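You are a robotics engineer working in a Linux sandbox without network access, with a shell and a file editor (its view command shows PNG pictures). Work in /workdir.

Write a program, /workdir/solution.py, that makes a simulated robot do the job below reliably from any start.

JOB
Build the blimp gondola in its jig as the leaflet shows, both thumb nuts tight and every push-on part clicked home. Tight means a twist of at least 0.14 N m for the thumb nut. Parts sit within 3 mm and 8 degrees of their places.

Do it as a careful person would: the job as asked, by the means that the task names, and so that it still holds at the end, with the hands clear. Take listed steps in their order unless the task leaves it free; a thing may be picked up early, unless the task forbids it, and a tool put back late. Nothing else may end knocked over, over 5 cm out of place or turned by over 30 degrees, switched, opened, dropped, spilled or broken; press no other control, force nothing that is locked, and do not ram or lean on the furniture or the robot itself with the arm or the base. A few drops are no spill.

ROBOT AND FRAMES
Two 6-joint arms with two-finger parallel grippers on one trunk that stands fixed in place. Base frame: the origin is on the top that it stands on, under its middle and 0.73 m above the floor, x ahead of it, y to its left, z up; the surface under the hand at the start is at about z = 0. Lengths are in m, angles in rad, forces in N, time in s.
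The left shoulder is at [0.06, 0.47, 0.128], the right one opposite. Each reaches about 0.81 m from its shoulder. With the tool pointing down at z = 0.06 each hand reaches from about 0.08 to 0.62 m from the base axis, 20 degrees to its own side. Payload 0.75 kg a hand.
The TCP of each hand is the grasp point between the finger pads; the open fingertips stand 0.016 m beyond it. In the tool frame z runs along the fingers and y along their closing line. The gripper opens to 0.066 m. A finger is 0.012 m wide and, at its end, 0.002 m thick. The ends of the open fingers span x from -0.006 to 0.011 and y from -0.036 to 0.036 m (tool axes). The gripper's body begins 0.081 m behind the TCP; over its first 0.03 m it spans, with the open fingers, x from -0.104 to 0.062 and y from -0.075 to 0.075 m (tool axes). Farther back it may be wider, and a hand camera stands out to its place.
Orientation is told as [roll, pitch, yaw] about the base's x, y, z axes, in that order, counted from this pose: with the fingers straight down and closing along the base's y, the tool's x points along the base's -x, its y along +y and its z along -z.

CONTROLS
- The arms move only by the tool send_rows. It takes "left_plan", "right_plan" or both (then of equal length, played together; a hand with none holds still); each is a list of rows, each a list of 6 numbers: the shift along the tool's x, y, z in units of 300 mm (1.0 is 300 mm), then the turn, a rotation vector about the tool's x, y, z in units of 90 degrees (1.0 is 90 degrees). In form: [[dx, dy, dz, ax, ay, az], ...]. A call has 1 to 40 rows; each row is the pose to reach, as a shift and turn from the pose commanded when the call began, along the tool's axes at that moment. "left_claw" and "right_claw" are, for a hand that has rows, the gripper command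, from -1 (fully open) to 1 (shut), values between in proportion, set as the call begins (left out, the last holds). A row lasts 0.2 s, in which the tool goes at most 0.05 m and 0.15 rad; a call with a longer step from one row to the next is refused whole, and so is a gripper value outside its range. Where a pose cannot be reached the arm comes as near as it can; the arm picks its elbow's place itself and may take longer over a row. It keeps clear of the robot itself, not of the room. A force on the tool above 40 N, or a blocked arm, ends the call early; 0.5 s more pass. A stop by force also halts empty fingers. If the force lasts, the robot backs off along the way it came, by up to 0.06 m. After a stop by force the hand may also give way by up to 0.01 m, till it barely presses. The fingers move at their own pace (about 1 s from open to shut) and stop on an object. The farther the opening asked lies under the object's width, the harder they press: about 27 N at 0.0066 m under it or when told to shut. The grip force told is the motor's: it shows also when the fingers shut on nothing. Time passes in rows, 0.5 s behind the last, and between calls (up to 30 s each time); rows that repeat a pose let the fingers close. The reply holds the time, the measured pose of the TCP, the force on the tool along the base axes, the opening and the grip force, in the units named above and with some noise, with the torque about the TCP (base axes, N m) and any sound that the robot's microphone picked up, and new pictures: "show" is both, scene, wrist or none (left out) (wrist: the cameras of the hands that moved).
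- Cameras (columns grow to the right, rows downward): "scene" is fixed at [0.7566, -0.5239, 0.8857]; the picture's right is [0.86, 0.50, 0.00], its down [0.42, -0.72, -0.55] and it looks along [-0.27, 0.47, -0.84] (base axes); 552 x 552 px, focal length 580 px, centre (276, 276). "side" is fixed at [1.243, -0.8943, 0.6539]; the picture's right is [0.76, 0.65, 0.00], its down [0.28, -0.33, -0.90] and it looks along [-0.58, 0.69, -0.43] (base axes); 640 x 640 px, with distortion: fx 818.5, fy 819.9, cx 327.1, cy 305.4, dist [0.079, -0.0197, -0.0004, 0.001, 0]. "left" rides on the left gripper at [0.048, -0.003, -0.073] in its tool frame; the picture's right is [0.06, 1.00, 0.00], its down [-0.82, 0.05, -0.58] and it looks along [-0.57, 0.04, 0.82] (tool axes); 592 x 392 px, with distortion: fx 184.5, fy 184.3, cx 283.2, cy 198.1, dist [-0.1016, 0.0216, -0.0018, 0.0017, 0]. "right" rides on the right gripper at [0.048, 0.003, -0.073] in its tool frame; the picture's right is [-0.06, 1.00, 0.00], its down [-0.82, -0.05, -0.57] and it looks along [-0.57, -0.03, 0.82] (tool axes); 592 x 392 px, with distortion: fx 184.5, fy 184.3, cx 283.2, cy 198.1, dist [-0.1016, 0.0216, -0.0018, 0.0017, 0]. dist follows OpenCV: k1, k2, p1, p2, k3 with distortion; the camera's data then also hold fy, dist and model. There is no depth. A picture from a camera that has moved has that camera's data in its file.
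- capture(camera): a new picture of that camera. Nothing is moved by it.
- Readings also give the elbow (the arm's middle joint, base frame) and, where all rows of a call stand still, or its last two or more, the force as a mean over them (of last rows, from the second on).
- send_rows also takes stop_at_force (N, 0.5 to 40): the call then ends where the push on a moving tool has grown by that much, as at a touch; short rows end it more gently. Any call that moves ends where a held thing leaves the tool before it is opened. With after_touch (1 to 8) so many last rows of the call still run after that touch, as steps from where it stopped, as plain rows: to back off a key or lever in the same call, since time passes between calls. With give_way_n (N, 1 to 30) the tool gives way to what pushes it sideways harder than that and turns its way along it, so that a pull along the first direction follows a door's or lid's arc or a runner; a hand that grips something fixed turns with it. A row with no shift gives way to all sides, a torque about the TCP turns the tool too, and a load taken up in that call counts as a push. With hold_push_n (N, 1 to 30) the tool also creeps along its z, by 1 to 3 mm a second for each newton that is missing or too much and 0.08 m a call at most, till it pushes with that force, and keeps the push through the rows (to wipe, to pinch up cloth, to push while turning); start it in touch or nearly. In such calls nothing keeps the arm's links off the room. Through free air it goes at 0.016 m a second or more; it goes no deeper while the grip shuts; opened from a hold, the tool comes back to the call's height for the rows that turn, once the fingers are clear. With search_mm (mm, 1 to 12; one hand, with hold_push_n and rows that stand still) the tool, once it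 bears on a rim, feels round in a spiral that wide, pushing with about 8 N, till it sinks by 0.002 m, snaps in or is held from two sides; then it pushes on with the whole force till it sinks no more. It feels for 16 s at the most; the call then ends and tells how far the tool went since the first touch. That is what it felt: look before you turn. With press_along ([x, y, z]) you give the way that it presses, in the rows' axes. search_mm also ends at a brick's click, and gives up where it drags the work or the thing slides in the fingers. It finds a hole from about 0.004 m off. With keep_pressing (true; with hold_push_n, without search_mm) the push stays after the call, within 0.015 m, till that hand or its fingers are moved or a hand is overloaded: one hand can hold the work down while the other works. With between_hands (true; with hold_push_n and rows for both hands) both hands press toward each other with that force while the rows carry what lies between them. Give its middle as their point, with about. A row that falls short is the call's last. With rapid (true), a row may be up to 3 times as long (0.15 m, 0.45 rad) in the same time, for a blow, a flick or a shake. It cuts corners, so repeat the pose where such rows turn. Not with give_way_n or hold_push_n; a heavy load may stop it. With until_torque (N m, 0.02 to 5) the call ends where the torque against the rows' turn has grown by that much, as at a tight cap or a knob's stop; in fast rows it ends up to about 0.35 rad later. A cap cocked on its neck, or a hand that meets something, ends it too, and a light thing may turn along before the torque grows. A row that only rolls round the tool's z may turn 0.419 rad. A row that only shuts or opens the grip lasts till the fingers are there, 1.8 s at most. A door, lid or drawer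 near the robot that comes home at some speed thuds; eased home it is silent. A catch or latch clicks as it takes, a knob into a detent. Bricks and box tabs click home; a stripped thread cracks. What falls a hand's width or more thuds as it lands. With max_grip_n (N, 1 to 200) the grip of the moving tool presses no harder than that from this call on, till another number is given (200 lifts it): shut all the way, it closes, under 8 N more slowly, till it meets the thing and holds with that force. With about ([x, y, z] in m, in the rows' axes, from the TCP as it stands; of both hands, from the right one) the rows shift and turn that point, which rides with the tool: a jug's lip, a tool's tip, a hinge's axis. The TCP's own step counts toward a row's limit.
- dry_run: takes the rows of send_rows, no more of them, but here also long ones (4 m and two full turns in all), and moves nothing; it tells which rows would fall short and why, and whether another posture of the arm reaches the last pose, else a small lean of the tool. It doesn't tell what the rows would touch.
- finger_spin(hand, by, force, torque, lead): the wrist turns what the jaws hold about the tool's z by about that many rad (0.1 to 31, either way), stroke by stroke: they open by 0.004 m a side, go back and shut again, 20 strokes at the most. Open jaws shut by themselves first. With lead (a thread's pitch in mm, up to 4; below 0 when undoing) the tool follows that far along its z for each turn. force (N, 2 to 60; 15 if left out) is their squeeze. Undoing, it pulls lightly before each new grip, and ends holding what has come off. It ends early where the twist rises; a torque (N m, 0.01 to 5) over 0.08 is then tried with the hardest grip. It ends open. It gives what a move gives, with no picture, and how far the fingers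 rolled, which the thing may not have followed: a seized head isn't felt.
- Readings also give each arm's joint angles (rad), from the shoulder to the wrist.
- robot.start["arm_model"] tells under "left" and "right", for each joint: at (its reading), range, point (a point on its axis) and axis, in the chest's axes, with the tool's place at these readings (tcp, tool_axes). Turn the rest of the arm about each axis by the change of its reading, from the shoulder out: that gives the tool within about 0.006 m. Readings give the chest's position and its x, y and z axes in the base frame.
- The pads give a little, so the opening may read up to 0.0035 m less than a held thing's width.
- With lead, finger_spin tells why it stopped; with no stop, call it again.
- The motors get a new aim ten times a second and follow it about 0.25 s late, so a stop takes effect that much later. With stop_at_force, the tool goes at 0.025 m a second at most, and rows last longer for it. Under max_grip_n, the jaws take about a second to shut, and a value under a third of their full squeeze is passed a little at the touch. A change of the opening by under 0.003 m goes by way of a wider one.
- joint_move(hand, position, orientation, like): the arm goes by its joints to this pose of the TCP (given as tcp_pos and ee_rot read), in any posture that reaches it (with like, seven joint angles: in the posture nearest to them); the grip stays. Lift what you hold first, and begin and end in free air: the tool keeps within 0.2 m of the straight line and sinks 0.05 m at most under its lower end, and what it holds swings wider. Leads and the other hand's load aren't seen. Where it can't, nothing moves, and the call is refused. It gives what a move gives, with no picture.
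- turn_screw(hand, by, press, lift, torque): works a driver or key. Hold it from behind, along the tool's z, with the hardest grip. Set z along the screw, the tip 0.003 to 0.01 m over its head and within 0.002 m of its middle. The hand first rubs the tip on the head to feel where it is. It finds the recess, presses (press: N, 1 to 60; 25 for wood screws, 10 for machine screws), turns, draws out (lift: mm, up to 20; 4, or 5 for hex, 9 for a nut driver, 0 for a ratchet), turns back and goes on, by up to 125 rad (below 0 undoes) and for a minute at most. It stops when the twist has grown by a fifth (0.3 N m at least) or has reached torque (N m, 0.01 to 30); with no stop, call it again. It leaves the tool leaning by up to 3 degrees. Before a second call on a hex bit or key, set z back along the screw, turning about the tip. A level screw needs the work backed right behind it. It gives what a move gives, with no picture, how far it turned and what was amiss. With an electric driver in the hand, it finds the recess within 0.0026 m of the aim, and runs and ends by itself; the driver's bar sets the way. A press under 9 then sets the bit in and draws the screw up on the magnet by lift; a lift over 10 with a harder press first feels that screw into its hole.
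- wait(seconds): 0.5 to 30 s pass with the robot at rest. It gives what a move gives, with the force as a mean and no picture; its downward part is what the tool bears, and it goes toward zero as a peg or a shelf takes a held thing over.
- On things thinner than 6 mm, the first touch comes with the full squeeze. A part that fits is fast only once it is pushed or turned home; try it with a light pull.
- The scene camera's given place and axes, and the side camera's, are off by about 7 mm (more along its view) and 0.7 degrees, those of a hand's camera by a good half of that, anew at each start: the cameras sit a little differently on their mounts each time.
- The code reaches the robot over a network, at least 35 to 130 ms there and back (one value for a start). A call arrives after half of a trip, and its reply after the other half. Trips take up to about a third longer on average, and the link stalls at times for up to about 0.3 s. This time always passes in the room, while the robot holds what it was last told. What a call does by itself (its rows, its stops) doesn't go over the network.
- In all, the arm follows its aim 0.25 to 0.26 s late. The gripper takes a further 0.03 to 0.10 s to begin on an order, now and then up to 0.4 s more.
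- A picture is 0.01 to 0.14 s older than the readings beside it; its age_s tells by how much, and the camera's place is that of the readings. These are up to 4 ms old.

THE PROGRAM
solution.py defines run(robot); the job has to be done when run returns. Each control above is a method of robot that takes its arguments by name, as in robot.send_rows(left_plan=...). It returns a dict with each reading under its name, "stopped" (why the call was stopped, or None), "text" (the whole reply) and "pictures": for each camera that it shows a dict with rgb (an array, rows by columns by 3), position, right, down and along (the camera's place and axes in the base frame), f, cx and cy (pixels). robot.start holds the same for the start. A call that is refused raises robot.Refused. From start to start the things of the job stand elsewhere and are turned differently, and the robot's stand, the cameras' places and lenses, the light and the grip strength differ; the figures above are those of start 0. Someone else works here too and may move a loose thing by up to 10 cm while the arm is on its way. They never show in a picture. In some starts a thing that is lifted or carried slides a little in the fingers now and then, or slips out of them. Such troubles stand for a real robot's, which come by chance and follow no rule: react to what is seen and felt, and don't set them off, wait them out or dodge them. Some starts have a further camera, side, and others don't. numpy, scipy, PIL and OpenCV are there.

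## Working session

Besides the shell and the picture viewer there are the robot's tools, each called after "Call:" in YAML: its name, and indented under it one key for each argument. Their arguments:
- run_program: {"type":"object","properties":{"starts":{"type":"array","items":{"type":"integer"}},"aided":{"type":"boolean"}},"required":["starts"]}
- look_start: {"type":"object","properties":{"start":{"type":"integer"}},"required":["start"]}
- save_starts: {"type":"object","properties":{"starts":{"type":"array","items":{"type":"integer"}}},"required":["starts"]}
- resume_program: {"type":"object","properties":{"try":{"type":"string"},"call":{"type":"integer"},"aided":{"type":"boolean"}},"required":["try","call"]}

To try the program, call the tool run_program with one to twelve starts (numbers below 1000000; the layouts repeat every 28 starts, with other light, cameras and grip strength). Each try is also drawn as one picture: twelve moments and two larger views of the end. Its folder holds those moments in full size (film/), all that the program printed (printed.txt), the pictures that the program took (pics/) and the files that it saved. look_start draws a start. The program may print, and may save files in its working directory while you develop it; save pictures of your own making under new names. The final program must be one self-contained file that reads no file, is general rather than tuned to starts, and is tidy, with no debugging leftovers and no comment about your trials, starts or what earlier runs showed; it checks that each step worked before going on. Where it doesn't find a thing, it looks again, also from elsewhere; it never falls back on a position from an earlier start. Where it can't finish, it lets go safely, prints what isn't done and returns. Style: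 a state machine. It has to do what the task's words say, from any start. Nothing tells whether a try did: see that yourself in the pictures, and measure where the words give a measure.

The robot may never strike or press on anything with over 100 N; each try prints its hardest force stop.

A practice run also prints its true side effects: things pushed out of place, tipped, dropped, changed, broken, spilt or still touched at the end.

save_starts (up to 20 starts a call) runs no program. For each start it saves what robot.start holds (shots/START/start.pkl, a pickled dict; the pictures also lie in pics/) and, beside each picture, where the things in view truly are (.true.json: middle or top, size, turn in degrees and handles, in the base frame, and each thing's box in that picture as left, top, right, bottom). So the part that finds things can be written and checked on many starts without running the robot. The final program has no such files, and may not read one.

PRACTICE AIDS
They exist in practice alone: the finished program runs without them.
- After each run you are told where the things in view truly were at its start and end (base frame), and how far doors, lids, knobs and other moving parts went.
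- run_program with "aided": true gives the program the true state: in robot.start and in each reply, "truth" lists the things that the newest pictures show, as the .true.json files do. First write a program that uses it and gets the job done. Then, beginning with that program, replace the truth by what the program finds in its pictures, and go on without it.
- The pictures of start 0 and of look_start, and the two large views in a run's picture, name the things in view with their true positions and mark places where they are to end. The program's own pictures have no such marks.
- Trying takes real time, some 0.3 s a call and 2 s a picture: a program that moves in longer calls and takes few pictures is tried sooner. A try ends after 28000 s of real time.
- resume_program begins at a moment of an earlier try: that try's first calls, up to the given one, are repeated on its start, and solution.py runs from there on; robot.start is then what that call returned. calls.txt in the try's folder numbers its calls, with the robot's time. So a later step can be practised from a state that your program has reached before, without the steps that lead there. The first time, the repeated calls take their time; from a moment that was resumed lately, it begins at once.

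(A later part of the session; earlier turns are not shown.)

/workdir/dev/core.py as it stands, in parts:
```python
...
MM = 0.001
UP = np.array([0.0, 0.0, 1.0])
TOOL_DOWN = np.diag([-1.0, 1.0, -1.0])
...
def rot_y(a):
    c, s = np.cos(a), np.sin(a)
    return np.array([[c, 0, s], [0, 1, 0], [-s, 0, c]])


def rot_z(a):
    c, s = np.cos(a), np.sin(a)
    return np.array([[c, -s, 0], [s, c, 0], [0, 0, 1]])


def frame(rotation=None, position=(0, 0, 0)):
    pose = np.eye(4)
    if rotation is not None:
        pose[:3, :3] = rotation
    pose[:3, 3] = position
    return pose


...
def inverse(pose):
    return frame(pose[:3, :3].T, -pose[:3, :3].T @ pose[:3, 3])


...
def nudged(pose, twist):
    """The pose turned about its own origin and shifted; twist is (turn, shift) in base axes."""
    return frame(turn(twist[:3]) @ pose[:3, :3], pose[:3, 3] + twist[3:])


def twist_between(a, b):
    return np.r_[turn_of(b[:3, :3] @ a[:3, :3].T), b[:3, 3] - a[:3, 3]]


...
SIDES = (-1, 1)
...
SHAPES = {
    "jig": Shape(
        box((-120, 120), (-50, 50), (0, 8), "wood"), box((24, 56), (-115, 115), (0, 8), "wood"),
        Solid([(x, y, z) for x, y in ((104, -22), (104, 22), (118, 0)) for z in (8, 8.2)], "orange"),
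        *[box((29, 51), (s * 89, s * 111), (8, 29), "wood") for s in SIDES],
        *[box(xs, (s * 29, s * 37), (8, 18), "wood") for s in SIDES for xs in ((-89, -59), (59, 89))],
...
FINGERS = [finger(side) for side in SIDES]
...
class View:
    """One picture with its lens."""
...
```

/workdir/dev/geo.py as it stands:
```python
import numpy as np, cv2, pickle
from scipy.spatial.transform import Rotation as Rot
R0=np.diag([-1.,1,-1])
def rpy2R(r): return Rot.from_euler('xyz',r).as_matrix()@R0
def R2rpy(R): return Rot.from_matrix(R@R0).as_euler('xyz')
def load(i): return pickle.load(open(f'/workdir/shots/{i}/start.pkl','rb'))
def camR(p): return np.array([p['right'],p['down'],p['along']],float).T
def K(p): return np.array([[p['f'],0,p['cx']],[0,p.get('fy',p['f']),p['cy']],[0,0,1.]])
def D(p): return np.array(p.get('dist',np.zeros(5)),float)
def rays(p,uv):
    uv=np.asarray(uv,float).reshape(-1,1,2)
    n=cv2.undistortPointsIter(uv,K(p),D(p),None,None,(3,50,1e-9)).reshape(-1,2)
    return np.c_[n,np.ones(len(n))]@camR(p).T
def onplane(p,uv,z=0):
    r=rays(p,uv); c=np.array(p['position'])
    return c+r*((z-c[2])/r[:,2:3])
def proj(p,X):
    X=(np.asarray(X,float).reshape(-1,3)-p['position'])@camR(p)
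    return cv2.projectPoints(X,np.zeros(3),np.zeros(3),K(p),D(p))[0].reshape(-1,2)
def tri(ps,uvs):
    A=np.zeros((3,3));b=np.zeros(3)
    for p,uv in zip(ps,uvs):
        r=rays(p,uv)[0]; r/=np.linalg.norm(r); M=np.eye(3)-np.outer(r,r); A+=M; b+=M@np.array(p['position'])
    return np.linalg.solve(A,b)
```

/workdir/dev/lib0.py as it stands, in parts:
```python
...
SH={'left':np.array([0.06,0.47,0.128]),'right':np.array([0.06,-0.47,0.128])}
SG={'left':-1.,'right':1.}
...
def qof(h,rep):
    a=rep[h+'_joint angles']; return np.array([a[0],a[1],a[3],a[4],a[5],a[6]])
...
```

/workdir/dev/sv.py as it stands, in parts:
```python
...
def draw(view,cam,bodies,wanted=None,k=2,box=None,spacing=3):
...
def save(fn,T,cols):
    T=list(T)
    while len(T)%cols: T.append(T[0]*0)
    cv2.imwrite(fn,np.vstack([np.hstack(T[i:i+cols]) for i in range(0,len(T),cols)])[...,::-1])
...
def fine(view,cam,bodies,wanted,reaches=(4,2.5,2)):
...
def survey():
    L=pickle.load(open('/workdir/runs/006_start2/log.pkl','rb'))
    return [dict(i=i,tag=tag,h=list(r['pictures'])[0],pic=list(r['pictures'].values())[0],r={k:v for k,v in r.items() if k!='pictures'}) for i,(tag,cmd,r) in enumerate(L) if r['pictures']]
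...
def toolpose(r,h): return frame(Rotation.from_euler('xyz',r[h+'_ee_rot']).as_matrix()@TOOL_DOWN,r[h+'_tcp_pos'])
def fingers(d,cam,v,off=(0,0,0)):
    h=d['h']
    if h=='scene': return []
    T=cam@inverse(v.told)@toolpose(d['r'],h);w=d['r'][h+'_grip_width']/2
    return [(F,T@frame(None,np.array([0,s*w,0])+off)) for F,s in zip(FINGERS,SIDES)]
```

```bash
cd /workdir; cat dev/sv.py dev/ba.py dev/ov.py; ls dev/v | head -50; ls pics shots/0 shots/0/pics runs/006_start2 | head -80
```

```text
from core import *
import pickle
np.set_printoptions(precision=2,suppress=True,linewidth=200)
def draw(view,cam,bodies,wanted=None,k=2,box=None,spacing=3):
    e=Edges(view,cam,bodies,range(len(bodies)) if wanted is None else wanted,spacing)
    im=view.rgb.astype(np.uint8);o=np.zeros(2)
    if box is not None:
        x,y,w=[int(v) for v in box];im=cv2.copyMakeBorder(im,400,400,400,400,0)[y-w+400:y+w+400,x-w+400:x+w+400];o=np.array([x-w,y-w])
    im=cv2.resize(im,None,fx=k,fy=k,interpolation=cv2.INTER_CUBIC)
    for p,c in zip(e.pixels,e.clear):
        cv2.circle(im,tuple(int(v) for v in np.round(((p-o+.5)*k-.5)*8)),8,(255,0,255) if c else (0,255,255),-1,cv2.LINE_AA,3)
    return im
def save(fn,T,cols):
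    T=list(T)
    while len(T)%cols: T.append(T[0]*0)
    cv2.imwrite(fn,np.vstack([np.hstack(T[i:i+cols]) for i in range(0,len(T),cols)])[...,::-1])
def rows6(view,cam,X,across,pivot):
    px,sl=view.slopes(cam,X);a=np.einsum('nij,nj->ni',sl,across);return px,np.c_[np.cross(X-pivot,a),a]
rng=np.random.default_rng(0)
def coarse(view,cam,bodies,wanted,sig):
    sig=np.array(sig,float);piv=cam[:3,3]+cam[:3,2]*0.085
    for blur,n in((4,1500),(2.5,500),(1.5,300)):
        e=Edges(view,cam,bodies,wanted,5,1.5);r=np.flatnonzero(e.clear)
        if len(r)<10: return cam
        X=e.places([b[1] for b in bodies])[r];px,sl=view.slopes(cam,X);piv=cam[:3,3]+cam[:3,2]*0.085
        J=np.concatenate([np.cross((X-piv)[:,:,None],sl,axis=1),sl],1)
        m=np.zeros(6);C=np.diag(sig**2)
        for it in range(3):
            x=rng.multivariate_normal(m,C,n//(1+it));x[0]=m
            s=agreement(view,e,px-np.einsum('kj,nji->kni',x,J),blur,r).mean(1)
            el=x[np.argsort(-s)[:15]];m=el[:6].mean(0);C=np.cov(el.T)*1.2+np.diag((sig*.1)**2)
        cam=frame(None,piv+m[3:])@frame(turn(m[:3]))@frame(None,-piv)@cam;sig=sig*.4
    return cam
def fine(view,cam,bodies,wanted,reaches=(4,2.5,2)):
    for reach in reaches:
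        e=Edges(view,cam,bodies,wanted);X=e.places([b[1] for b in bodies])
        px,G=rows6(view,cam,X,e.across,cam[:3,3]);off,q=find_edges(view,e,px,reach);x=np.zeros(6);G=-G
        for sc in(reach/2,reach/3,.6,.5):
            r=off-G@x;w=q/(1+(r/sc)**2)**2
            H=(G.T*w)@G+np.diag([1/.05**2]*3+[1/.005**2]*3);x=np.linalg.solve(H,(G.T*w)@off)
        cam=nudged(cam,x)
    return cam,w.sum()/len(w),len(w),np.sqrt(np.diag(np.linalg.inv(H)))
def survey():
    L=pickle.load(open('/workdir/runs/006_start2/log.pkl','rb'))
    return [dict(i=i,tag=tag,h=list(r['pictures'])[0],pic=list(r['pictures'].values())[0],r={k:v for k,v in r.items() if k!='pictures'}) for i,(tag,cmd,r) in enumerate(L) if r['pictures']]
def findobj(views,shape,pose,others,sig=(.008,.008,3.),spin=True):
    """grid search of one upright object in several calibrated views"""
    best=[]
    for yaw in (yaw_of(pose)+np.arange(0,2*np.pi,np.pi/18) if spin else [yaw_of(pose)]):
        P=flat(*pose[:2,3],yaw,pose[2,3]);g=np.arange(-sig[0],sig[0]+1e-4,.0012);D=np.array([(a,b,0) for a in g for b in g]);s=0
        for v,cam in views:
            e=Edges(v,cam,[(shape,P)]+others,[0]);r=np.flatnonzero(e.clear)
            if len(r)<5: continue
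            px,sl=v.slopes(cam,e.places([P])[r]);s=s+agreement(v,e,px+np.einsum('kj,nji->kni',D,sl),1.2,r).mean(1)
        best.append((s.max()/len(views),shifted(P,D[s.argmax()])))
    return max(best,key=lambda t:t[0])
def toolpose(r,h): return frame(Rotation.from_euler('xyz',r[h+'_ee_rot']).as_matrix()@TOOL_DOWN,r[h+'_tcp_pos'])
def fingers(d,cam,v,off=(0,0,0)):
    h=d['h']
    if h=='scene': return []
    T=cam@inverse(v.told)@toolpose(d['r'],h);w=d['r'][h+'_grip_width']/2
    return [(F,T@frame(None,np.array([0,s*w,0])+off)) for F,s in zip(FINGERS,SIDES)]
from sv import *
import core,sys,scipy.sparse as sp
O,C=pickle.load(open('ba.pkl','rb'));V=survey()
if len(sys.argv)>2: core.GAMMA=float(sys.argv[2])
if len(sys.argv)>3: core.PIXEL_SHIFT=float(sys.argv[3])
try: O=[o for o in O if o[0] in SHAPES]
except: pass
# plane parameters
names=sorted(set(n for n,P in O));par=[];SJ={}
for n in names:
    sh=SHAPES[n];rows=[];cols=[];vals=[];k0=0;D=np.zeros((len(sh.points),2,3));I=np.zeros((len(sh.points),2),int)
    for si,s in enumerate(sh.solids):
        for ci,b in enumerate([s]+s.cuts):
            rnd=len(b.normals)>20;ids={}
            ax=np.argmax(np.abs(b.normals).max(0)>0.9999) if False else (0 if n=='camera' else 2)
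            for e in b.edges:
                N=np.array([e[6:9],e[9:12]]);D[k0]=np.linalg.pinv(N,rcond=1e-3).T
                for j in(0,1):
                    nn=N[j]
                    if rnd and abs(nn[ax])<0.999: key=('r',round(nn[ax],1));val=np.linalg.norm(np.delete(e[:3]-b.centre,ax))
                    else: key=tuple(np.round(nn,2)+0.);val=nn@e[:3]
                    if key not in ids: ids[key]=len(par);par.append((n,si,ci,key,val,s.colour))
                    I[k0,j]=ids[key]
                k0+=1
    SJ[n]=(I,D)
NP=len(par);NO=len(O);dp=np.zeros(NP);N=NP+3*NO+6*len(V)
ref=np.array([P for n,P in O]);views=[View(d['pic']) for d in V]
for it,reach in enumerate(eval(sys.argv[1])):
    Js=[];offs=[];qs=[]
    for k,(d,v) in enumerate(zip(V,views)):
        cam=C[d['i']];B=[(SHAPES[n],P) for n,P in O];e=Edges(v,cam,B+fingers(d,cam,v),range(NO))
        I=np.array([SJ[O[b][0]][0][m] for b,m in zip(e.body,e.number)]);D=np.array([SJ[O[b][0]][1][m] for b,m in zip(e.body,e.number)])
        e.local=e.local+np.einsum('nj,nji->ni',dp[I],D);Ps=np.array([P for n,P in O]);X=e.places(Ps)
        px,G=rows6(v,cam,X,e.across,cam[:3,3]);a=G[:,3:];off,q=find_edges(v,e,px,reach)
        al=np.einsum('ni,nij->nj',a,Ps[e.body,:3,:3]);gp=np.einsum('nji,ni->nj',D,al)
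        go=np.c_[a[:,:2],np.cross(X-Ps[e.body,:3,3],a)[:,2]]
        col=np.c_[I,NP+3*e.body[:,None]+np.arange(3),np.tile(NP+3*NO+6*k+np.arange(6),(len(e),1))]
        Js.append(sp.csr_matrix((np.c_[gp,go,-G].ravel(),(np.repeat(np.arange(len(e)),11),col.ravel())),shape=(len(e),N)));offs.append(off);qs.append(q*(np.linalg.norm(X-cam[:3,3],axis=1)<0.25)*.8+.2*q)
    J=sp.vstack(Js).tocsr();off=np.concatenate(offs);q=np.concatenate(qs)
    pri=np.r_[np.full(NP,1/.0005**2),np.tile([1/.002**2,1/.002**2,1/.1**2],NO),np.tile([1/.05**2]*3+[1/.005**2]*3,len(V))]
    for j,p in enumerate(par):
        if p[3]==(0,0,-1) and abs(p[4])<1e-6 and p[2]==0: pri[j]=1/.00002**2
    mu=np.zeros(N);mu[:NP]=-dp
    for j,(n,P) in enumerate(O):
        if j<16 and n in('slug','spacer','nut','duct','red pod','green pod','battery'):
            pri[NP+3*j:NP+3*j+2]=1/.00003**2;mu[NP+3*j:NP+3*j+2]=np.round(ref[j][:2,3],3)-P[:2,3]
    x=np.zeros(N)
    for sc in(reach/2,reach/3,.6,.5):
        r=off-J@x;w=q/(1+(r/sc)**2)**2;H=(J.T@sp.diags(w)@J).toarray();x=np.linalg.solve(H+np.diag(pri),J.T@(w*off)+pri*mu)
    dp+=x[:NP]
    for j in range(NO): a=x[NP+3*j:NP+3*j+3];O[j][1]=nudged(O[j][1],np.array([0,0,a[2],a[0],a[1],0]))
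    for k,d in enumerate(V): C[d['i']]=nudged(C[d['i']],x[NP+3*NO+6*k:NP+3*NO+6*k+6])
    print('it',it,len(w),round(w.mean(),4),np.sqrt((w*r*r).sum()/w.sum()))
pickle.dump((O,C),open('ba.pkl','wb'))
if len(sys.argv)>4: sys.exit()
last=None
for j,(n,si,ci,key,val,col) in enumerate(par):
    if H[j,j]<1/.0003**2: continue
    if (n,si,ci)!=last: print('\n' if last and last[0]!=n else '|',n if not last or last[0]!=n else '',f'{si}.{ci}',end=' ');last=(n,si,ci)
    if key[0]=='r': nm='r' if key[1]==0 else f'r{key[1]}';sg=1
    elif np.abs(key).max()>.999: a=np.argmax(np.abs(key));nm='xyz'[a];sg=key[a]
    else: nm=str([float(k) for k in key]);sg=1
    print(f'{nm}{sg*val*1000:.3g}>{sg*(val+dp[j])*1000:.1f}',end=' ')
from sv import *
import sys
O,C=pickle.load(open('ba.pkl','rb'));V={d['i']:d for d in survey()}
def ov(i,n,c,half,k=None,S=400):
    d=V[i];v=View(d['pic']);cam=C[i];P=[P for m,P in O if m==n][0]
    u=v.project(cam,apply(P,np.array(c)*MM))
    im=draw(v,cam,[(SHAPES[n],P) for n,P in O]+fingers(d,cam,v),k=S/(2*half),box=(*u,half),spacing=2.5)
    cv2.putText(im,str(i),(3,16),0,0.55,(255,255,0),1);return im
def ortho(n,z,xr,yr,res=.2,maxd=.2,plane='z',views=None):
    P=[P for m,P in O if m==n][0];U,W=np.meshgrid(np.arange(xr[0],xr[1],res),np.arange(yr[1],yr[0],-res))
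    X=apply(P,np.dstack([U,W,U*0+z] if plane=='z' else [U,U*0+z,W])*MM);acc=0;ws=1e-9
    for i,d in V.items():
        if d['h']=='scene' or views and i not in views: continue
        v=View(d['pic']);cam=C[i];px=v.project(cam,X);D=X-cam[:3,3];dist=np.linalg.norm(D,axis=2)
        w=v.inside(px,3)*((px[...,1]<150)|(np.abs(px[...,0]-290)<55))*(np.abs(D@P[:3,2 if plane=='z' else 1])/dist)**2/dist**5*(D@cam[:3,2]>0.03)
        acc=acc+sample(v.rgb,px)*w[...,None];ws=ws+w
    im=(acc/ws[...,None]).astype(np.uint8)
    for x in range(-130,130,10):
        if xr[0]<x<xr[1]: u=int((x-xr[0])/res);cv2.line(im,(u,0),(u,8),(255,0,255));cv2.putText(im,str(x),(u-10,20),0,.35,(255,0,255))
        if yr[0]<x<yr[1]: u=int((yr[1]-x)/res);cv2.line(im,(0,u),(8,u),(255,0,255));cv2.putText(im,str(x),(9,u+3),0,.35,(255,0,255))
    return im
a.png
b.png
leaf0.png
leaf1.png
leaf2.png
scene0.png
scene12.png
scene18.png
scene24.png
scene6.png
pics:

runs/006_start2:
calls.txt
film
film.png
log.pkl
pics
printed.txt
solution.py

shots/0:
pics
start.pkl

shots/0/pics:
000_left.json
000_left.png
000_left.true.json
000_right.json
000_right.png
000_right.true.json
000_scene.json
000_scene.png
000_scene.true.json
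000_side.json
000_side.png
000_side.true.json
```

View /workdir/start0/pics/000_scene.png

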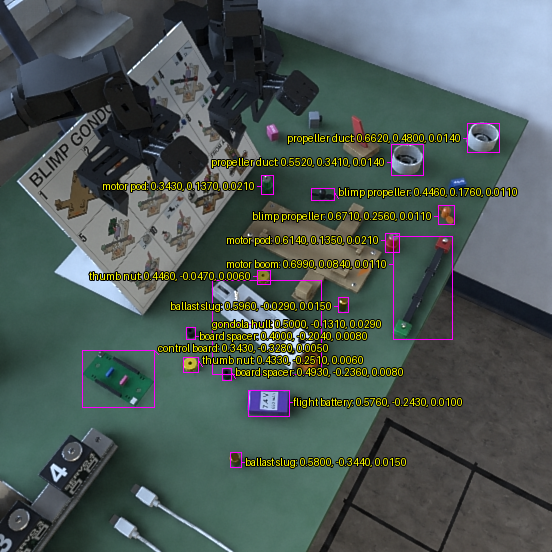

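View /workdir/dev/v/leaf1.png

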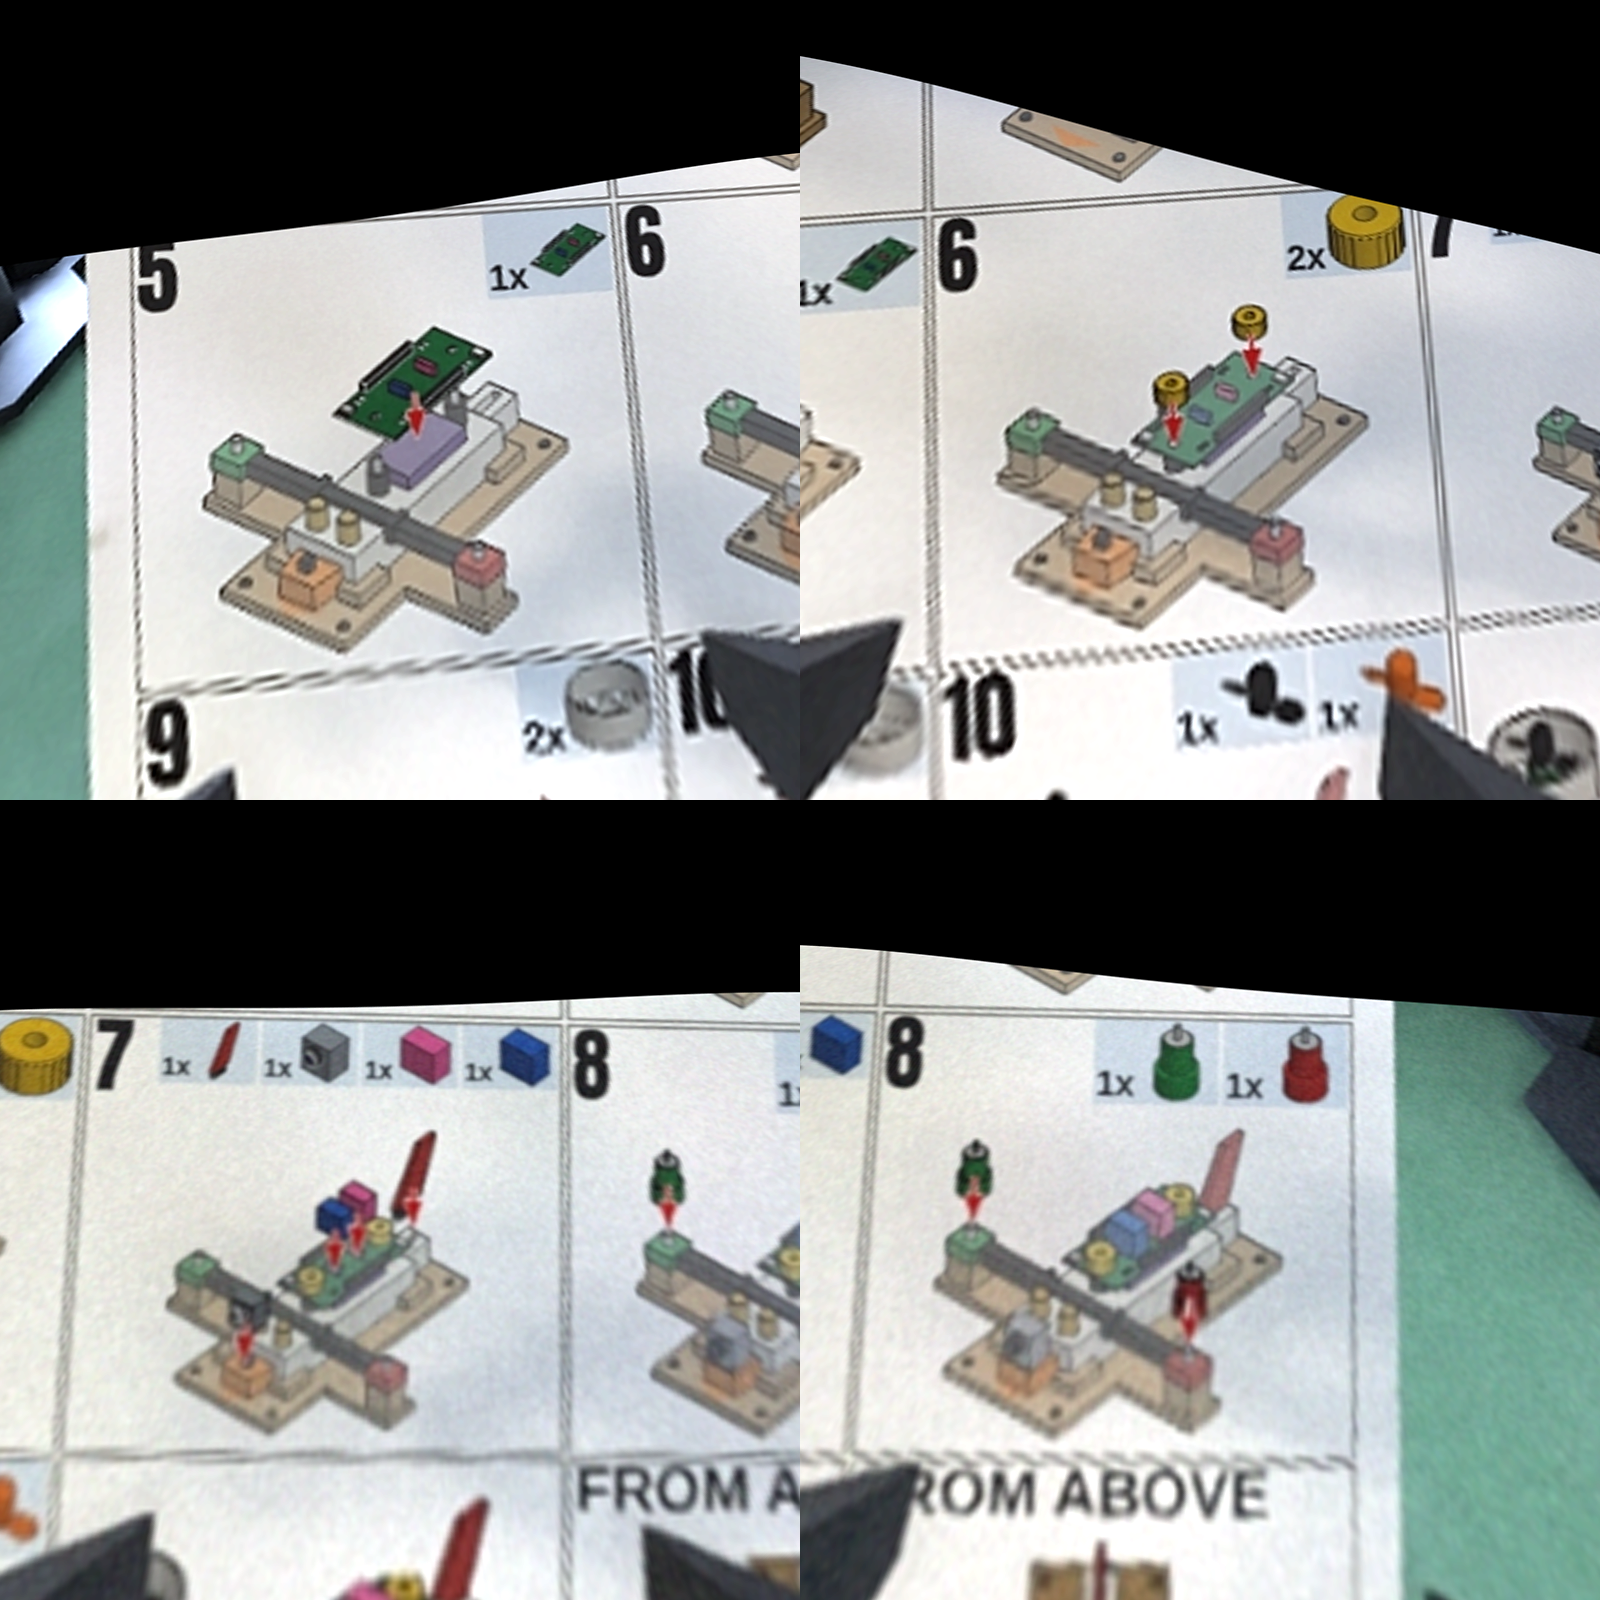

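```bash
cd /workdir; cat shots/0/pics/000_scene.true.json | head -60; cat runs/007_start2/printed.txt | head -20; python3 -c "
import pickle
s=pickle.load(open('shots/0/start.pkl','rb'));print(s.keys());print(s['text'])"
```

```text
{"time_s": 0.0, "things": [{"name": "gondola hull", "centre": [0.5, -0.131, 0.029], "size": [0.056, 0.222, 0.057], "yaw": 79.0, "tilt": 0, "foot_top_z": [0.0, 0.057], "box": [212, 280, 321, 374]}, {"name": "flight battery", "centre": [0.576, -0.243, 0.01], "size": [0.034, 0.062, 0.02], "yaw": 118.0, "tilt": 0, "foot_top_z": [0.0, 0.02], "box": [248, 390, 289, 416]}, {"name": "propeller duct", "centre": [0.662, 0.48, 0.014], "size": [0.058, 0.058, 0.027], "yaw": 102.0, "tilt": 0, "foot_top_z": [0.0, 0.027], "box": [467, 123, 499, 152]}, {"name": "ballast slug", "centre": [0.58, -0.344, 0.015], "size": [0.014, 0.014, 0.03], "yaw": 77.0, "tilt": 0, "foot_top_z": [0.0, 0.03], "box": [230, 452, 241, 467]}, {"name": "board spacer", "centre": [0.493, -0.236, 0.008], "size": [0.014, 0.014, 0.016], "yaw": 88.0, "tilt": 0, "foot_top_z": [0.0, 0.016], "box": [222, 368, 231, 380]}, {"name": "propeller duct", "centre": [0.552, 0.341, 0.014], "size": [0.058, 0.058, 0.027], "yaw": 147.0, "tilt": 0, "foot_top_z": [0.0, 0.027], "box": [391, 144, 423, 175]}, {"name": "ballast slug", "centre": [0.596, -0.029, 0.015], "size": [0.014, 0.014, 0.03], "yaw": -167.0, "tilt": 0, "foot_top_z": [0.0, 0.03], "box": [338, 297, 348, 312]}, {"name": "board spacer", "centre": [0.4, -0.204, 0.008], "size": [0.014, 0.014, 0.016], "yaw": -93.0, "tilt": 0, "foot_top_z": [0.0, 0.016], "box": [186, 327, 195, 339]}, {"name": "control board", "centre": [0.343, -0.328, 0.005], "size": [0.05, 0.108, 0.01], "yaw": -90.0, "tilt": 0, "foot_top_z": [0.0, 0.01], "box": [82, 350, 154, 407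]}, {"name": "motor boom", "centre": [0.699, 0.084, 0.011], "size": [0.224, 0.024, 0.022], "yaw": 92.0, "tilt": 0, "foot_top_z": [0.0, 0.022], "box": [393, 236, 452, 339]}, {"name": "motor pod", "centre": [0.614, 0.135, 0.021], "size": [0.024, 0.024, 0.041], "yaw": 35.0, "tilt": 0, "foot_top_z": [0.0, 0.041], "box": [385, 233, 399, 252]}, {"name": "blimp propeller", "centre": [0.671, 0.256, 0.011], "size": [0.047, 0.014, 0.022], "yaw": -35.0, "tilt": 0, "foot_top_z": [0.0, 0.022], "box": [438, 205, 454, 224]}, {"name": "thumb nut", "centre": [0.446, -0.047, 0.006], "size": [0.022, 0.022, 0.012], "yaw": -37.0, "tilt": 0, "foot_top_z": [0.0, 0.012], "box": [257, 270, 270, 284]}, {"name": "motor pod", "centre": [0.343, 0.137, 0.021], "size": [0.024, 0.024, 0.041], "yaw": -122.0, "tilt": 0, "foot_top_z": [0.0, 0.041], "box": [261, 175, 273, 194]}, {"name": "blimp propeller", "centre": [0.446, 0.176, 0.011], "size": [0.047, 0.014, 0.022], "yaw": 20.0, "tilt": 0, "foot_top_z": [0.0, 0.022], "box": [311, 188, 334, 200]}, {"name": "thumb nut", "centre": [0.433, -0.251, 0.006], "size": [0.022, 0.022, 0.012], "yaw": -56.0, "tilt": 0, "foot_top_z": [0.0, 0.012], "box": [183, 357, 198, 372]}]}sweeps 114.44360828399658 114.8
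all 1797982338.5384426 1797982494.344353 155.80591106414795 148.6
dict_keys(['stopped', 'text', 'time_s', 'left_tcp_pos', 'left_ee_rot', 'left_wrist_force', 'left_torque', 'left_grip_width', 'left_grasp_force', 'left_joint angles', 'left_elbow', 'right_tcp_pos', 'right_ee_rot', 'right_wrist_force', 'right_torque', 'right_grip_width', 'right_grasp_force', 'right_joint angles', 'right_elbow', 'chest position', 'chest axes', 'pictures', 'arm_model'])
time_s: 0.0
left_tcp_pos: [0.3468, 0.0631, 0.2178]
left_ee_rot: [0.012, 0.01, -0.005]
left_wrist_force: [0.1, -0.1, 0.4]
left_torque: [-0.01, 0.05, -0.02]
left_grip_width: 0.066
left_grasp_force: 0.2
left_joint angles: [0.956, 0.553, 0.0, 0.798, 0.002, 1.808, 0.951]
left_elbow: [0.18, 0.2999, 0.3519]
right_tcp_pos: [0.319, -0.1517, 0.2633]
right_ee_rot: [-0.011, 0.009, 0.003]
right_wrist_force: [0.4, 0.6, 0.7]
right_torque: [-0.02, 0.03, -0.01]
right_grip_width: 0.066
right_grasp_force: 0.1
right_joint angles: [0.888, 0.199, 0.0, 1.194, 0.002, 1.763, 0.883]
right_elbow: [0.134, -0.379, 0.4099]
chest position: [-0.0001, 0.0, 0.1282]
chest axes: [[1.0, 0.0, 0.0], [0.0, 1.0, 0.0], [0.0, 0.0, 1.0]]
```

```bash
cd /workdir/dev; cat > kfit.py <<'EOF'
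from sv import *
from lib0 import fk,qof,SH,SG
from scipy.optimize import least_squares
O,C=pickle.load(open('ba.pkl','rb'));V=survey()
def chain(h,q):
    s=SG[h];R1=rot_z(s*q[0]);R2=R1@rot_y(q[1]);e=SH[h]+R2@[0.0595,0,0.3];R3=R2@rot_y(q[2]);w=e+R3@[0,0,.3]
    R4=R3@rot_z(s*q[3]);R5=R4@rot_y(q[4]);R6=R5@rot_z(s*q[5]);p=w+R6[:,2]*.1998
    ax=np.array([s*UP,R1[:,1],R1[:,1],s*R3[:,2],R4[:,1],s*R5[:,2]]);pt=np.array([SH[h],SH[h],e,w,w,w])
    return frame(R6,p),ax,pt,e,w
def grav(h,q):
    T,ax,pt,e,w=chain(h,q);m=[(0.8,SH[h]*.4+e*.6,1),(0.8,e*.4+w*.6,3),(0.9,w+T[:3,2]*.08+T[:3,0]*0.0,5)]
    return np.array([sum(ax[j]@np.cross(c-pt[j],-9.81*mm*UP) for mm,c,k in m if k>=j) for j in range(6)])
for h in('right','left'):
    D=[]
    for d in V:
        if d['h']!=h: continue
        v=View(d['pic']);cam=C[d['i']];B=[(SHAPES[n],P) for n,P in O]
        _,g,n,sd=fine(v,cam,B+fingers(d,cam,v),range(len(O)),(2,))
        T=toolpose(d['r'],h);q=qof(h,d['r']);F=chain(h,q)[0]
        D.append((d['i'],q,T,v.told,cam,sd,g,n,twist_between(F,T)))
    pickle.dump(D,open(f'kin_{h}.pkl','wb'))
    print(h,len(D))
    for i,q,T,told,cam,sd,g,n,e in D[:60]:
        tw=twist_between(told,cam);print(i,np.degrees(q).round().astype(int),np.degrees(tw[:3]).round(1),(tw[3:]*1e3).round(1),np.degrees(sd[:3]).max().round(2),(sd[3:].max()*1e3).round(1),round(g,2),n)
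EOF
python3 kfit.py
```

```text
right 32
2 [ 24  18 106  -8  32  -1] [ 0.2 -0.8  2.6] [ 1.8 -4.  -0. ] 0.14 0.2 0.33 518
3 [ 8 24 97 10 35 11] [-0.  -1.3  2.5] [-0.1 -6.1 -2. ] 0.28 0.6 0.28 273
4 [ 12  12 114  -1  47  34] [ 0.9 -1.1  2.6] [-2.9 -4.1 -1.7] 0.19 0.4 0.33 292
5 [ 42  17 106  -4  23  82] [ 0.2 -1.5  2.1] [-2.7 -2.8 -0.4] 0.08 0.2 0.3 1192
6 [ 58   1 129 -25  41  72] [0.3 0.7 2.7] [-3.  -1.3  2.3] 0.17 0.3 0.27 569
7 [29 30 82 32 43 16] [ 0.8 -2.3  1.9] [ 0.3 -4.3 -1.3] 0.1 0.3 0.26 1340
8 [29 56 40 14 45  6] [ 0.1 -2.1  2.2] [ 1.8 -5.  -0.2] 0.2 0.4 0.24 525
9 [34 57 38 17 53 -9] [ 0.6 -1.9  2.3] [ 2.6 -3.4  0.4] 0.13 0.3 0.22 807
10 [42 57 32 12 60 -2] [ 1.1 -1.6  2.6] [ 3.1 -2.6  0.5] 0.08 0.2 0.21 1052
11 [ 50  40  63  24  53 -40] [ 1.8 -1.6  2.2] [4.4 1.7 1.2] 0.09 0.4 0.22 1037
12 [ 38  41  59  17  57 -59] [ 1.  -1.7  2.4] [4.1 1.5 1.3] 0.07 0.2 0.25 1290
13 [ 52  28  75   0  74 -36] [1.8 0.5 3. ] [ 3.2  2.  -0.6] 0.1 0.3 0.28 1240
14 [ 23  36  76  24  55 -58] [ 1.  -1.9  2.2] [ 4.  -1.  -0.6] 0.07 0.4 0.26 816
15 [  22   36   75   29   60 -100] [ 1.1 -2.2  2. ] [3.4 2.  1. ] 0.09 0.3 0.25 1040
16 [ 24  28  85   1  67 -83] [ 1.4 -0.4  2.8] [ 2.9  2.5 -1.8] 0.11 0.3 0.3 1294
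17 [  35   27   82   20   60 -138] [ 1.3 -1.7  2.4] [-0.2  5.5  3.1] 0.09 0.3 0.24 1374
18 [  31   38   63   21   69 -160] [ 1.5 -2.   2.4] [-2.5  4.7  3.7] 0.09 0.2 0.21 1516
19 [  26   58   35   16   53 -146] [-0.2 -2.4  1.8] [-1.8  2.3  5.2] 0.16 0.5 0.21 819
20 [  25   52   45   22   66 -140] [ 0.7 -2.3  2.2] [-0.4  3.4  4.1] 0.1 0.3 0.22 1005
21 [  25   62   27   37   77 -155] [ 1.3 -3.   1.8] [-1.9  2.8  6.1] 0.08 0.3 0.2 1474
22 [  35    9  111   44   46 -107] [ 0.9 -2.5  1.4] [3.8 3.2 2.6] 0.06 0.2 0.24 1398
23 [ 25  -1 133  49  53 -75] [ 1.5 -2.2  1.5] [ 5.1 -1.6 -1. ] 0.18 0.5 0.22 725
24 [  6   1 133  48  23 -94] [-1.1 -1.9  1.4] [ 3.3 -3.8  0.7] 0.2 0.6 0.22 734
25 [  45   -3  132   17   44 -155] [2.2 0.1 2.7] [0.2 6.  3.4] 0.68 1.2 0.43 181
27 [ 39  44  62 -25  46  61] [-0.1 -0.2  2.9] [-1.4 -4.9 -0.2] 0.14 0.2 0.21 577
28 [ 48  37  64 -28  66  85] [0.4 0.7 3.2] [-4.  -4.4  0.4] 0.11 0.3 0.2 1265
29 [ 28  40  65   3  71 116] [ 1.7 -1.1  2.9] [-6.8 -1.2  1. ] 0.25 0.5 0.33 496
30 [ 25  36  73   1  68 125] [ 1.7 -0.9  2.8] [-6.7 -0.   0.9] 0.25 0.5 0.28 479
31 [ 23  28  85   0  65 141] [ 1.7 -0.6  2.9] [-5.9  1.4  1.1] 0.46 0.9 0.3 414
32 [ 10  33  79   1  68 100] [ 1.6 -1.2  2.9] [-7.2 -1.3 -0.4] 0.54 1.0 0.25 313
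33 [ 45  47  46  -2  64 155] [ 0.8 -1.1  2.9] [-6.7  1.7  1.4] 0.08 0.3 0.23 1408
34 [28 11 83  0 87 28] [ 2.1 -0.6  3.2] [-2.6 -5.2 -1.4] 0.2 1.0 0.28 874
left 44
36 [24 24 92 -8 55 15] [ 1.9 -0.2 -2.6] [-3.4 -4.6  2.6] 0.07 0.1 0.35 745
37 [ 12  29  87 -18  48  61] [ 1.9  0.3 -2.7] [-1.1 -7.9  2.5] 0.76 1.2 0.38 207
38 [ 21  33  80 -20  51  89] [ 2.  -0.2 -2.4] [-0.  -9.1  2.6] 0.23 0.4 0.21 249
39 [ 43  25  90 -31  45  75] [ 1.9 -0.7 -2.5] [-3.2 -6.7  1.2] 0.08 0.2 0.28 1171
40 [ 42  18 100 -26  48  85] [ 1.7 -0.8 -2.6] [-2.  -7.3  1.4] 0.08 0.2 0.3 1002
41 [  9  19 105 -46  36  61] [ 2.1  0.5 -2.7] [-1.5 -6.9  1.7] 0.23 0.4 0.41 389
42 [ 12  -7 136   4  45  58] [ 1.4  0.  -3.2] [ 0.7 -6.3  3.2] 0.26 0.7 0.25 338
43 [ 30 -15 131  -5  43 106] [ 1.7 -0.9 -2.7] [ 1.2 -6.9  2.9] 0.09 0.4 0.33 775
44 [ 10  -9 128  31  54 135] [ 1.7 -0.9 -2.7] [ 4.2 -3.1  1.6] 0.25 0.9 0.32 456
45 [  0  -7 138  34  47 146] [ 1.7 -0.5 -3. ] [ 4.6 -2.2  1.3] 0.34 0.8 0.25 432
46 [ 11  12 113   1  54 155] [ 1.8 -0.7 -2.9] [ 4.9 -4.4  3.4] 0.24 0.4 0.29 342
47 [ -4  25  88   1  62 142] [ 1.9 -0.  -2.6] [ 5.1 -3.9  3.3] 0.18 0.4 0.42 364
48 [ 11  44  58   2  75 116] [ 1.7 -0.6 -2.2] [ 3.7 -6.9  2.9] 0.12 0.3 0.3 468
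49 [34 46 51  3 82 94] [ 1.4 -0.9 -2.2] [ 0.5 -7.8  1.5] 0.09 0.3 0.3 893
50 [ 30  50  37   0  71 144] [ 2.1 -1.3 -1.7] [ 2.  -6.5  3.5] 0.1 0.4 0.26 1012
51 [37 56 33 -3 52 38] [ 2.1 -1.1 -2. ] [-5.5 -5.1  0.2] 0.21 0.4 0.25 652
52 [ 38  54  40 -21  61  47] [ 2.2 -0.7 -1.9] [-4.6 -6.4  0.8] 0.17 0.3 0.23 675
53 [ 45  52  40 -20  67  50] [ 1.9 -0.9 -1.9] [-4.6 -5.5  1.3] 0.1 0.2 0.21 1083
54 [49 42 59  0 76 28] [ 1.4 -0.9 -2.4] [-3.8 -3.5  3.3] 0.05 0.2 0.3 1060
55 [50 50 44 17 57 25] [ 1.4 -1.6 -2.2] [-6.1 -1.9  0.7] 0.1 0.3 0.3 823
56 [59 43 58  6 54 64] [ 1.  -1.5 -2.4] [-5.3 -3.5  2.2] 0.11 0.5 0.26 932
57 [27 40 62 15 66 11] [ 1.7 -0.7 -2.5] [-4.1 -3.2  1.8] 0.1 0.3 0.21 950
58 [18 40 65  1 74 10] [ 1.9 -0.1 -2.3] [-3.2 -5.5  3.2] 0.14 0.3 0.29 480
59 [ 18  47  57  27  54 -47] [ 2.3 -0.8 -2.5] [-4.6 -1.2  0.4] 0.18 0.6 0.18 487
60 [ 24  51  50  29  48 -33] [ 2.2 -1.  -2.4] [-5.  -1.8 -0.9] 0.16 0.3 0.2 940
61 [ 40  56  36  12  53 -29] [ 2.2 -1.3 -2. ] [-4.7 -0.2 -0.4] 0.11 0.3 0.22 737
62 [ 48  43  60   0  44 -10] [ 2.  -1.3 -2.3] [-4.9 -0.5  0.5] 0.07 0.3 0.26 1074
63 [ 34  55  34  17  71 -42] [ 2.  -1.1 -2. ] [-3.8  0.9  0.8] 0.1 0.4 0.19 1005
64 [22 58 30  3 72 34] [ 2.1 -0.  -1.9] [-2.8 -6.5  1.9] 0.45 0.9 0.27 499
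65 [ 11  35  80  17  37 -29] [-0.3  0.2 -4.3] [-3.5  1.3  0.6] 0.24 0.3 0.14 260
66 [  0  31  86  34  52 -63] [ 2.1 -0.  -2.8] [-4.3 -1.4  1.6] 0.09 0.2 0.27 528
67 [ 10  19 102  37  52 -99] [ 2.2 -0.6 -2.9] [-2.1  1.   0.6] 0.07 0.2 0.22 1228
68 [ 11  12 113  16  41 -61] [ 2.2 -0.1 -2.9] [-3.  -0.4  3.1] 0.06 0.1 0.26 1076
69 [  9  -9 132  40  47 -24] [ 1.6 -0.4 -3.2] [-3.6 -1.7  1.5] 0.08 0.4 0.26 1183
70 [  -8   -7  146   55   47 -101] [ 1.6 -0.1 -3.5] [-3.5  0.7  1.2] 0.16 0.6 0.22 658
71 [ -10   24   93   30   55 -128] [ 2.4  0.1 -2.8] [-0.6  1.3  1.6] 0.12 0.2 0.28 1241
72 [  13   25   91   19   51 -163] [ 2.5 -0.8 -2.6] [ 3.1 -1.6  3. ] 0.08 0.2 0.25 1115
73 [  11   30   81    0   65 -137] [ 2.4 -0.3 -2.4] [ 3.6 -0.2  5.1] 0.07 0.2 0.3 962
74 [  25   24   94    0   59 -116] [ 2.3 -0.7 -2.8] [ 3.1 -0.6  5. ] 0.06 0.1 0.25 698
75 [  34   21   94   10   60 -131] [ 2.  -1.1 -2.7] [4.2 0.1 3.2] 0.13 0.3 0.3 809
76 [ 34  26  91  47  53 -72] [ 1.5 -1.3 -2.9] [-3.1  2.1 -0.8] 0.08 0.3 0.25 918
77 [  37   56   37   -8   47 -116] [ 2.5 -1.6 -1.4] [-1.  -0.8  3.5] 0.16 0.4 0.23 925
78 [  20   54   44   17   71 -127] [ 2.5 -0.9 -2.2] [1.5 0.2 1.7] 0.1 0.4 0.2 821
79 [14  4 92  1 85 13] [ 1.7  0.2 -2.1] [-1.4 -4.5  3.4] 0.19 0.9 0.33 820
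```

```bash
cd /workdir/dev; cat > kfit2.py <<'EOF'
from sv import *
from lib0 import fk,qof,SH,SG
exec(open('kfit.py').read().split('for h in')[0].split('survey()')[1])
for h in('right','left'):
    D=[d for d in pickle.load(open(f'kin_{h}.pkl','rb')) if d[6]>.16 and np.degrees(d[5][:3]).max()<.3]
    print(h,len(D),'fk vs read',np.abs([d[8] for d in D]).max(0)*1e3)
    def design(d,terms):
        i,q,T,told,cam,sd,g,n,e=d;_,ax,pt,e,w=chain(h,q);c=told[:3,3];J=np.c_[ax,np.cross(ax,c-pt)].T;tau=grav(h,q)
        M=np.kron(np.eye(2),T[:3,:3]);cols=[J,M];pr=[.03]*6+[.01]*3+[.004]*3
        if 'flex' in terms: cols.append(J[:,1:]*tau[1:]);pr+=[.01,.01,.03,.03,.03]
        if 'play' in terms: cols.append(J[:,1:5]*np.tanh(tau[1:5]/.05));pr+=[.02]*4
        if 'scale' in terms: cols.append(J*(q-[.5,.5,1.3,0,1,0]));pr+=[.02]*6
        if 'base' in terms: cols.append(np.c_[np.eye(3),np.cross(np.eye(3),c-SH[h])].T);cols.append(np.eye(6)[:,3:]);pr+=[.01]*3+[.003]*3
        if 'len' in terms: cols.append(np.r_[np.zeros((3,3)),np.array([e-SH[h],w-e,T[:3,3]-w]).T]);pr+=[.01]*3
        if 'sin' in terms: cols+= [J*np.sin(q),J*np.cos(q)];pr+=[.01]*12
        return np.hstack(cols),np.array(pr)
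    for terms in([],['flex'],['flex','play'],['flex','scale'],['flex','base'],['flex','len'],['flex','sin'],['flex','play','base'],['flex','play','scale','base','len']):
        A=[];y=[];W=[]
        for d in D: a,pr=design(d,terms);A.append(a);y.append(twist_between(d[3],d[4]));W.append(1/np.hypot(d[5],[.001]*3+[.0003]*3))
        A=np.vstack(A);y=np.concatenate(y);W=np.concatenate(W);x=np.linalg.solve((A.T*W**2)@A+np.diag(pr**-2.),(A.T*W**2)@y);r=(y-A@x).reshape(-1,6)
        print(terms,'rms deg',np.degrees(r[:,:3].std(0)),'mm',r[:,3:].std(0)*1e3,'chi',round(np.sqrt(np.mean((r.ravel()*W)**2)),2))
        if len(terms)<3: print('     off',np.degrees(x[:6]),'mount',np.degrees(x[6:9]),x[9:12]*1e3,'rest',np.degrees(x[12:]))
EOF
python3 kfit2.py
```

```text
right 29 fk vs read [2.11 3.39 2.49 0.45 0.6  1.08]
[] rms deg [0.14 0.16 0.16] mm [0.97 1.3  0.92] chi 2.51
     off [-0.16 -0.52  0.88  1.31 -1.45 -2.64] mount [-0.22  0.05 -0.93] [-0.89 -3.07 -0.02] rest []
['flex'] rms deg [0.17 0.22 0.14] mm [0.81 1.25 0.92] chi 2.37
     off [-0.17 -0.6  -0.59  1.4  -1.42 -2.77] mount [-0.2   0.04 -0.83] [-0.83 -3.05  0.84] rest [-0.01  0.41  0.69 -0.36  0.  ]
['flex', 'play'] rms deg [0.18 0.22 0.13] mm [0.84 1.22 0.91] chi 2.35
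     off [-0.16 -0.41 -0.4   1.4  -1.31 -2.75] mount [-0.21  0.01 -0.84] [-0.88 -3.05  0.84] rest [-0.01  0.41  0.3   0.12  0.   -0.18 -0.18  0.11 -0.24]
['flex', 'scale'] rms deg [0.13 0.16 0.16] mm [0.87 0.94 1.01] chi 2.04
     off [-0.18 -1.11  3.    1.34 -1.4  -2.89] mount [-0.19  0.06 -0.68] [-0.8  -3.06  0.86] rest [ 0.04 -0.43  0.15 -1.29  0.    0.3  -0.78 -1.06 -0.04 -1.07  0.09]
['flex', 'base'] rms deg [0.11 0.12 0.07] mm [0.37 0.57 0.49] chi 0.93
     off [-0.43  0.06 -0.43  1.04 -1.04 -3.39] mount [-0.24  0.12 -0.34] [-0.74 -2.96  1.33] rest [-0.01  0.02  0.24 -0.    0.    0.15  0.3  -0.05 -0.35  0.02  0.03]
['flex', 'len'] rms deg [0.14 0.12 0.09] mm [0.55 1.05 0.82] chi 1.67
     off [-0.14 -0.58  1.56  1.26 -1.09 -3.06] mount [-0.2   0.1  -0.39] [-0.8  -2.88  0.  ] rest [ 0.06 -0.42  0.34 -0.1   0.   -0.49 -0.38  0.04]
['flex', 'sin'] rms deg [0.14 0.18 0.15] mm [0.82 0.95 0.95] chi 2.05
     off [ 0.04 -0.87  1.63  1.73 -0.84 -2.87] mount [-0.2   0.05 -0.71] [-0.78 -3.06  1.08] rest [-0.16 -0.05  0.09 -1.25  0.    0.14  1.12 -0.41 -0.17 -0.98  0.16 -0.33  1.01  0.81 -0.41  0.49  0.  ]
['flex', 'play', 'base'] rms deg [0.11 0.12 0.07] mm [0.38 0.57 0.49] chi 0.92
['flex', 'play', 'scale', 'base', 'len'] rms deg [0.11 0.11 0.07] mm [0.39 0.56 0.43] chi 0.89
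left 40 fk vs read [2.29 3.97 2.8  0.66 0.68 0.75]
[] rms deg [0.1  0.09 0.1 ] mm [0.93 0.71 0.58] chi 1.66
     off [ 0.76  0.41 -0.76 -1.99  0.49 -0.5 ] mount [0.22 0.4  0.58] [ 3.28 -3.13 -3.08] rest []
['flex'] rms deg [0.09 0.1  0.09] mm [0.88 0.73 0.65] chi 1.63
     off [ 0.76  0.48 -0.26 -2.    0.49 -0.51] mount [0.21 0.41 0.57] [ 3.29 -3.1  -3.44] rest [ 0.   -0.14 -0.21  0.01 -0.  ]
['flex', 'play'] rms deg [0.09 0.1  0.09] mm [0.87 0.74 0.65] chi 1.62
     off [ 0.77  0.33 -0.19 -2.    0.46 -0.51] mount [0.22 0.41 0.57] [ 3.3  -3.1  -3.44] rest [ 0.   -0.14 -0.36 -0.15 -0.    0.15 -0.09  0.03  0.07]
['flex', 'scale'] rms deg [0.09 0.1  0.12] mm [0.76 0.66 0.54] chi 1.47
     off [ 0.76  0.79 -1.6  -2.    0.46 -0.57] mount [0.23 0.42 0.51] [ 3.38 -3.3  -3.83] rest [-0.03  0.17  0.33  0.23 -0.   -0.19  0.35  0.4   0.27  0.39 -0.01]
['flex', 'base'] rms deg [0.09 0.08 0.08] mm [0.35 0.36 0.28] chi 0.83
     off [ 0.52 -0.08 -0.64 -1.83  0.44 -1.15] mount [0.27 0.34 0.18] [ 3.58 -3.53 -4.18] rest [-0.01  0.1  -0.18 -0.31  0.    0.26  0.22 -0.06  0.09 -0.14 -0.05]
['flex', 'len'] rms deg [0.1  0.09 0.09] mm [0.67 0.89 0.43] chi 1.43
     off [ 0.76  0.35 -1.06 -1.98  0.38 -0.57] mount [0.23 0.37 0.54] [ 3.41 -3.12 -2.51] rest [-0.02  0.19 -0.08 -0.13 -0.    0.2   0.2  -0.16]
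['flex', 'sin'] rms deg [0.09 0.11 0.12] mm [0.57 0.65 0.44] chi 1.33
     off [ 0.54  0.96 -0.8  -1.95  0.55 -0.57] mount [0.23 0.4  0.49] [ 3.48 -3.23 -3.74] rest [ 0.19 -0.16  0.25  0.65 -0.   -0.09 -1.62  0.62  0.18  0.22 -0.07  0.32 -1.35 -0.32 -0.05 -0.49 -0.04]
['flex', 'play', 'base'] rms deg [0.09 0.08 0.08] mm [0.35 0.36 0.28] chi 0.83
['flex', 'play', 'scale', 'base', 'len'] rms deg [0.08 0.08 0.07] mm [0.32 0.34 0.27] chi 0.79
```

```bash
cd /workdir/dev
ls ../runs/007_start2/ ../runs/007_start2/pics | head -30; cat > t1.py <<'EOF'
from sv import *
MT={'right':np.r_[np.radians([-.24,.12,-.34]),np.array([-.74,-2.96,1.33])*MM],'left':np.r_[np.radians([.27,.34,.18]),np.array([3.58,-3.53,-4.18])*MM]}
V={d['i']:d for d in survey()};T=[]
for i in(3,37):
    d=V[i];h=d['h'];v=View(d['pic']);To=toolpose(d['r'],h);M=nudged(inverse(To)@v.told,MT[h]);w=d['r'][h+'_grip_width']/2;print(w,(inverse(To)@v.told).round(4))
    To=frame(TOOL_DOWN,(0,0,1));B=[(F,To@frame(None,(0,s*w,0))) for F,s in zip(FINGERS,SIDES)]
    v.rgb=(v.rgb/255)**.6*255
    T.append(draw(v,To@M,B,k=2.5)[350:])
save('v/a.png',T,1)
EOF
python3 t1.py
```

```text
../runs/007_start2/:
calls.txt
film
film.png
log.pkl
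pics
printed.txt
solution.py

../runs/007_start2/pics:
000_left.json
000_left.png
000_right.json
000_right.png
000_scene.json
000_scene.png
000_side.json
000_side.png
107_right.json
107_right.png
109_right.json
109_right.png
111_right.json
111_right.png
114_right.json
114_right.png
116_right.json
116_right.png
119_right.json
119_right.png
0.03295 [[-0.06 -0.82 -0.57  0.05]
 [ 1.   -0.05 -0.03  0.  ]
 [-0.   -0.58  0.82 -0.07]
 [ 0.    0.    0.    1.  ]]
0.03295 [[ 0.06 -0.82 -0.57  0.05]
 [ 1.    0.05  0.04 -0.  ]
 [-0.   -0.57  0.82 -0.07]
 [ 0.    0.    0.    1.  ]]
```

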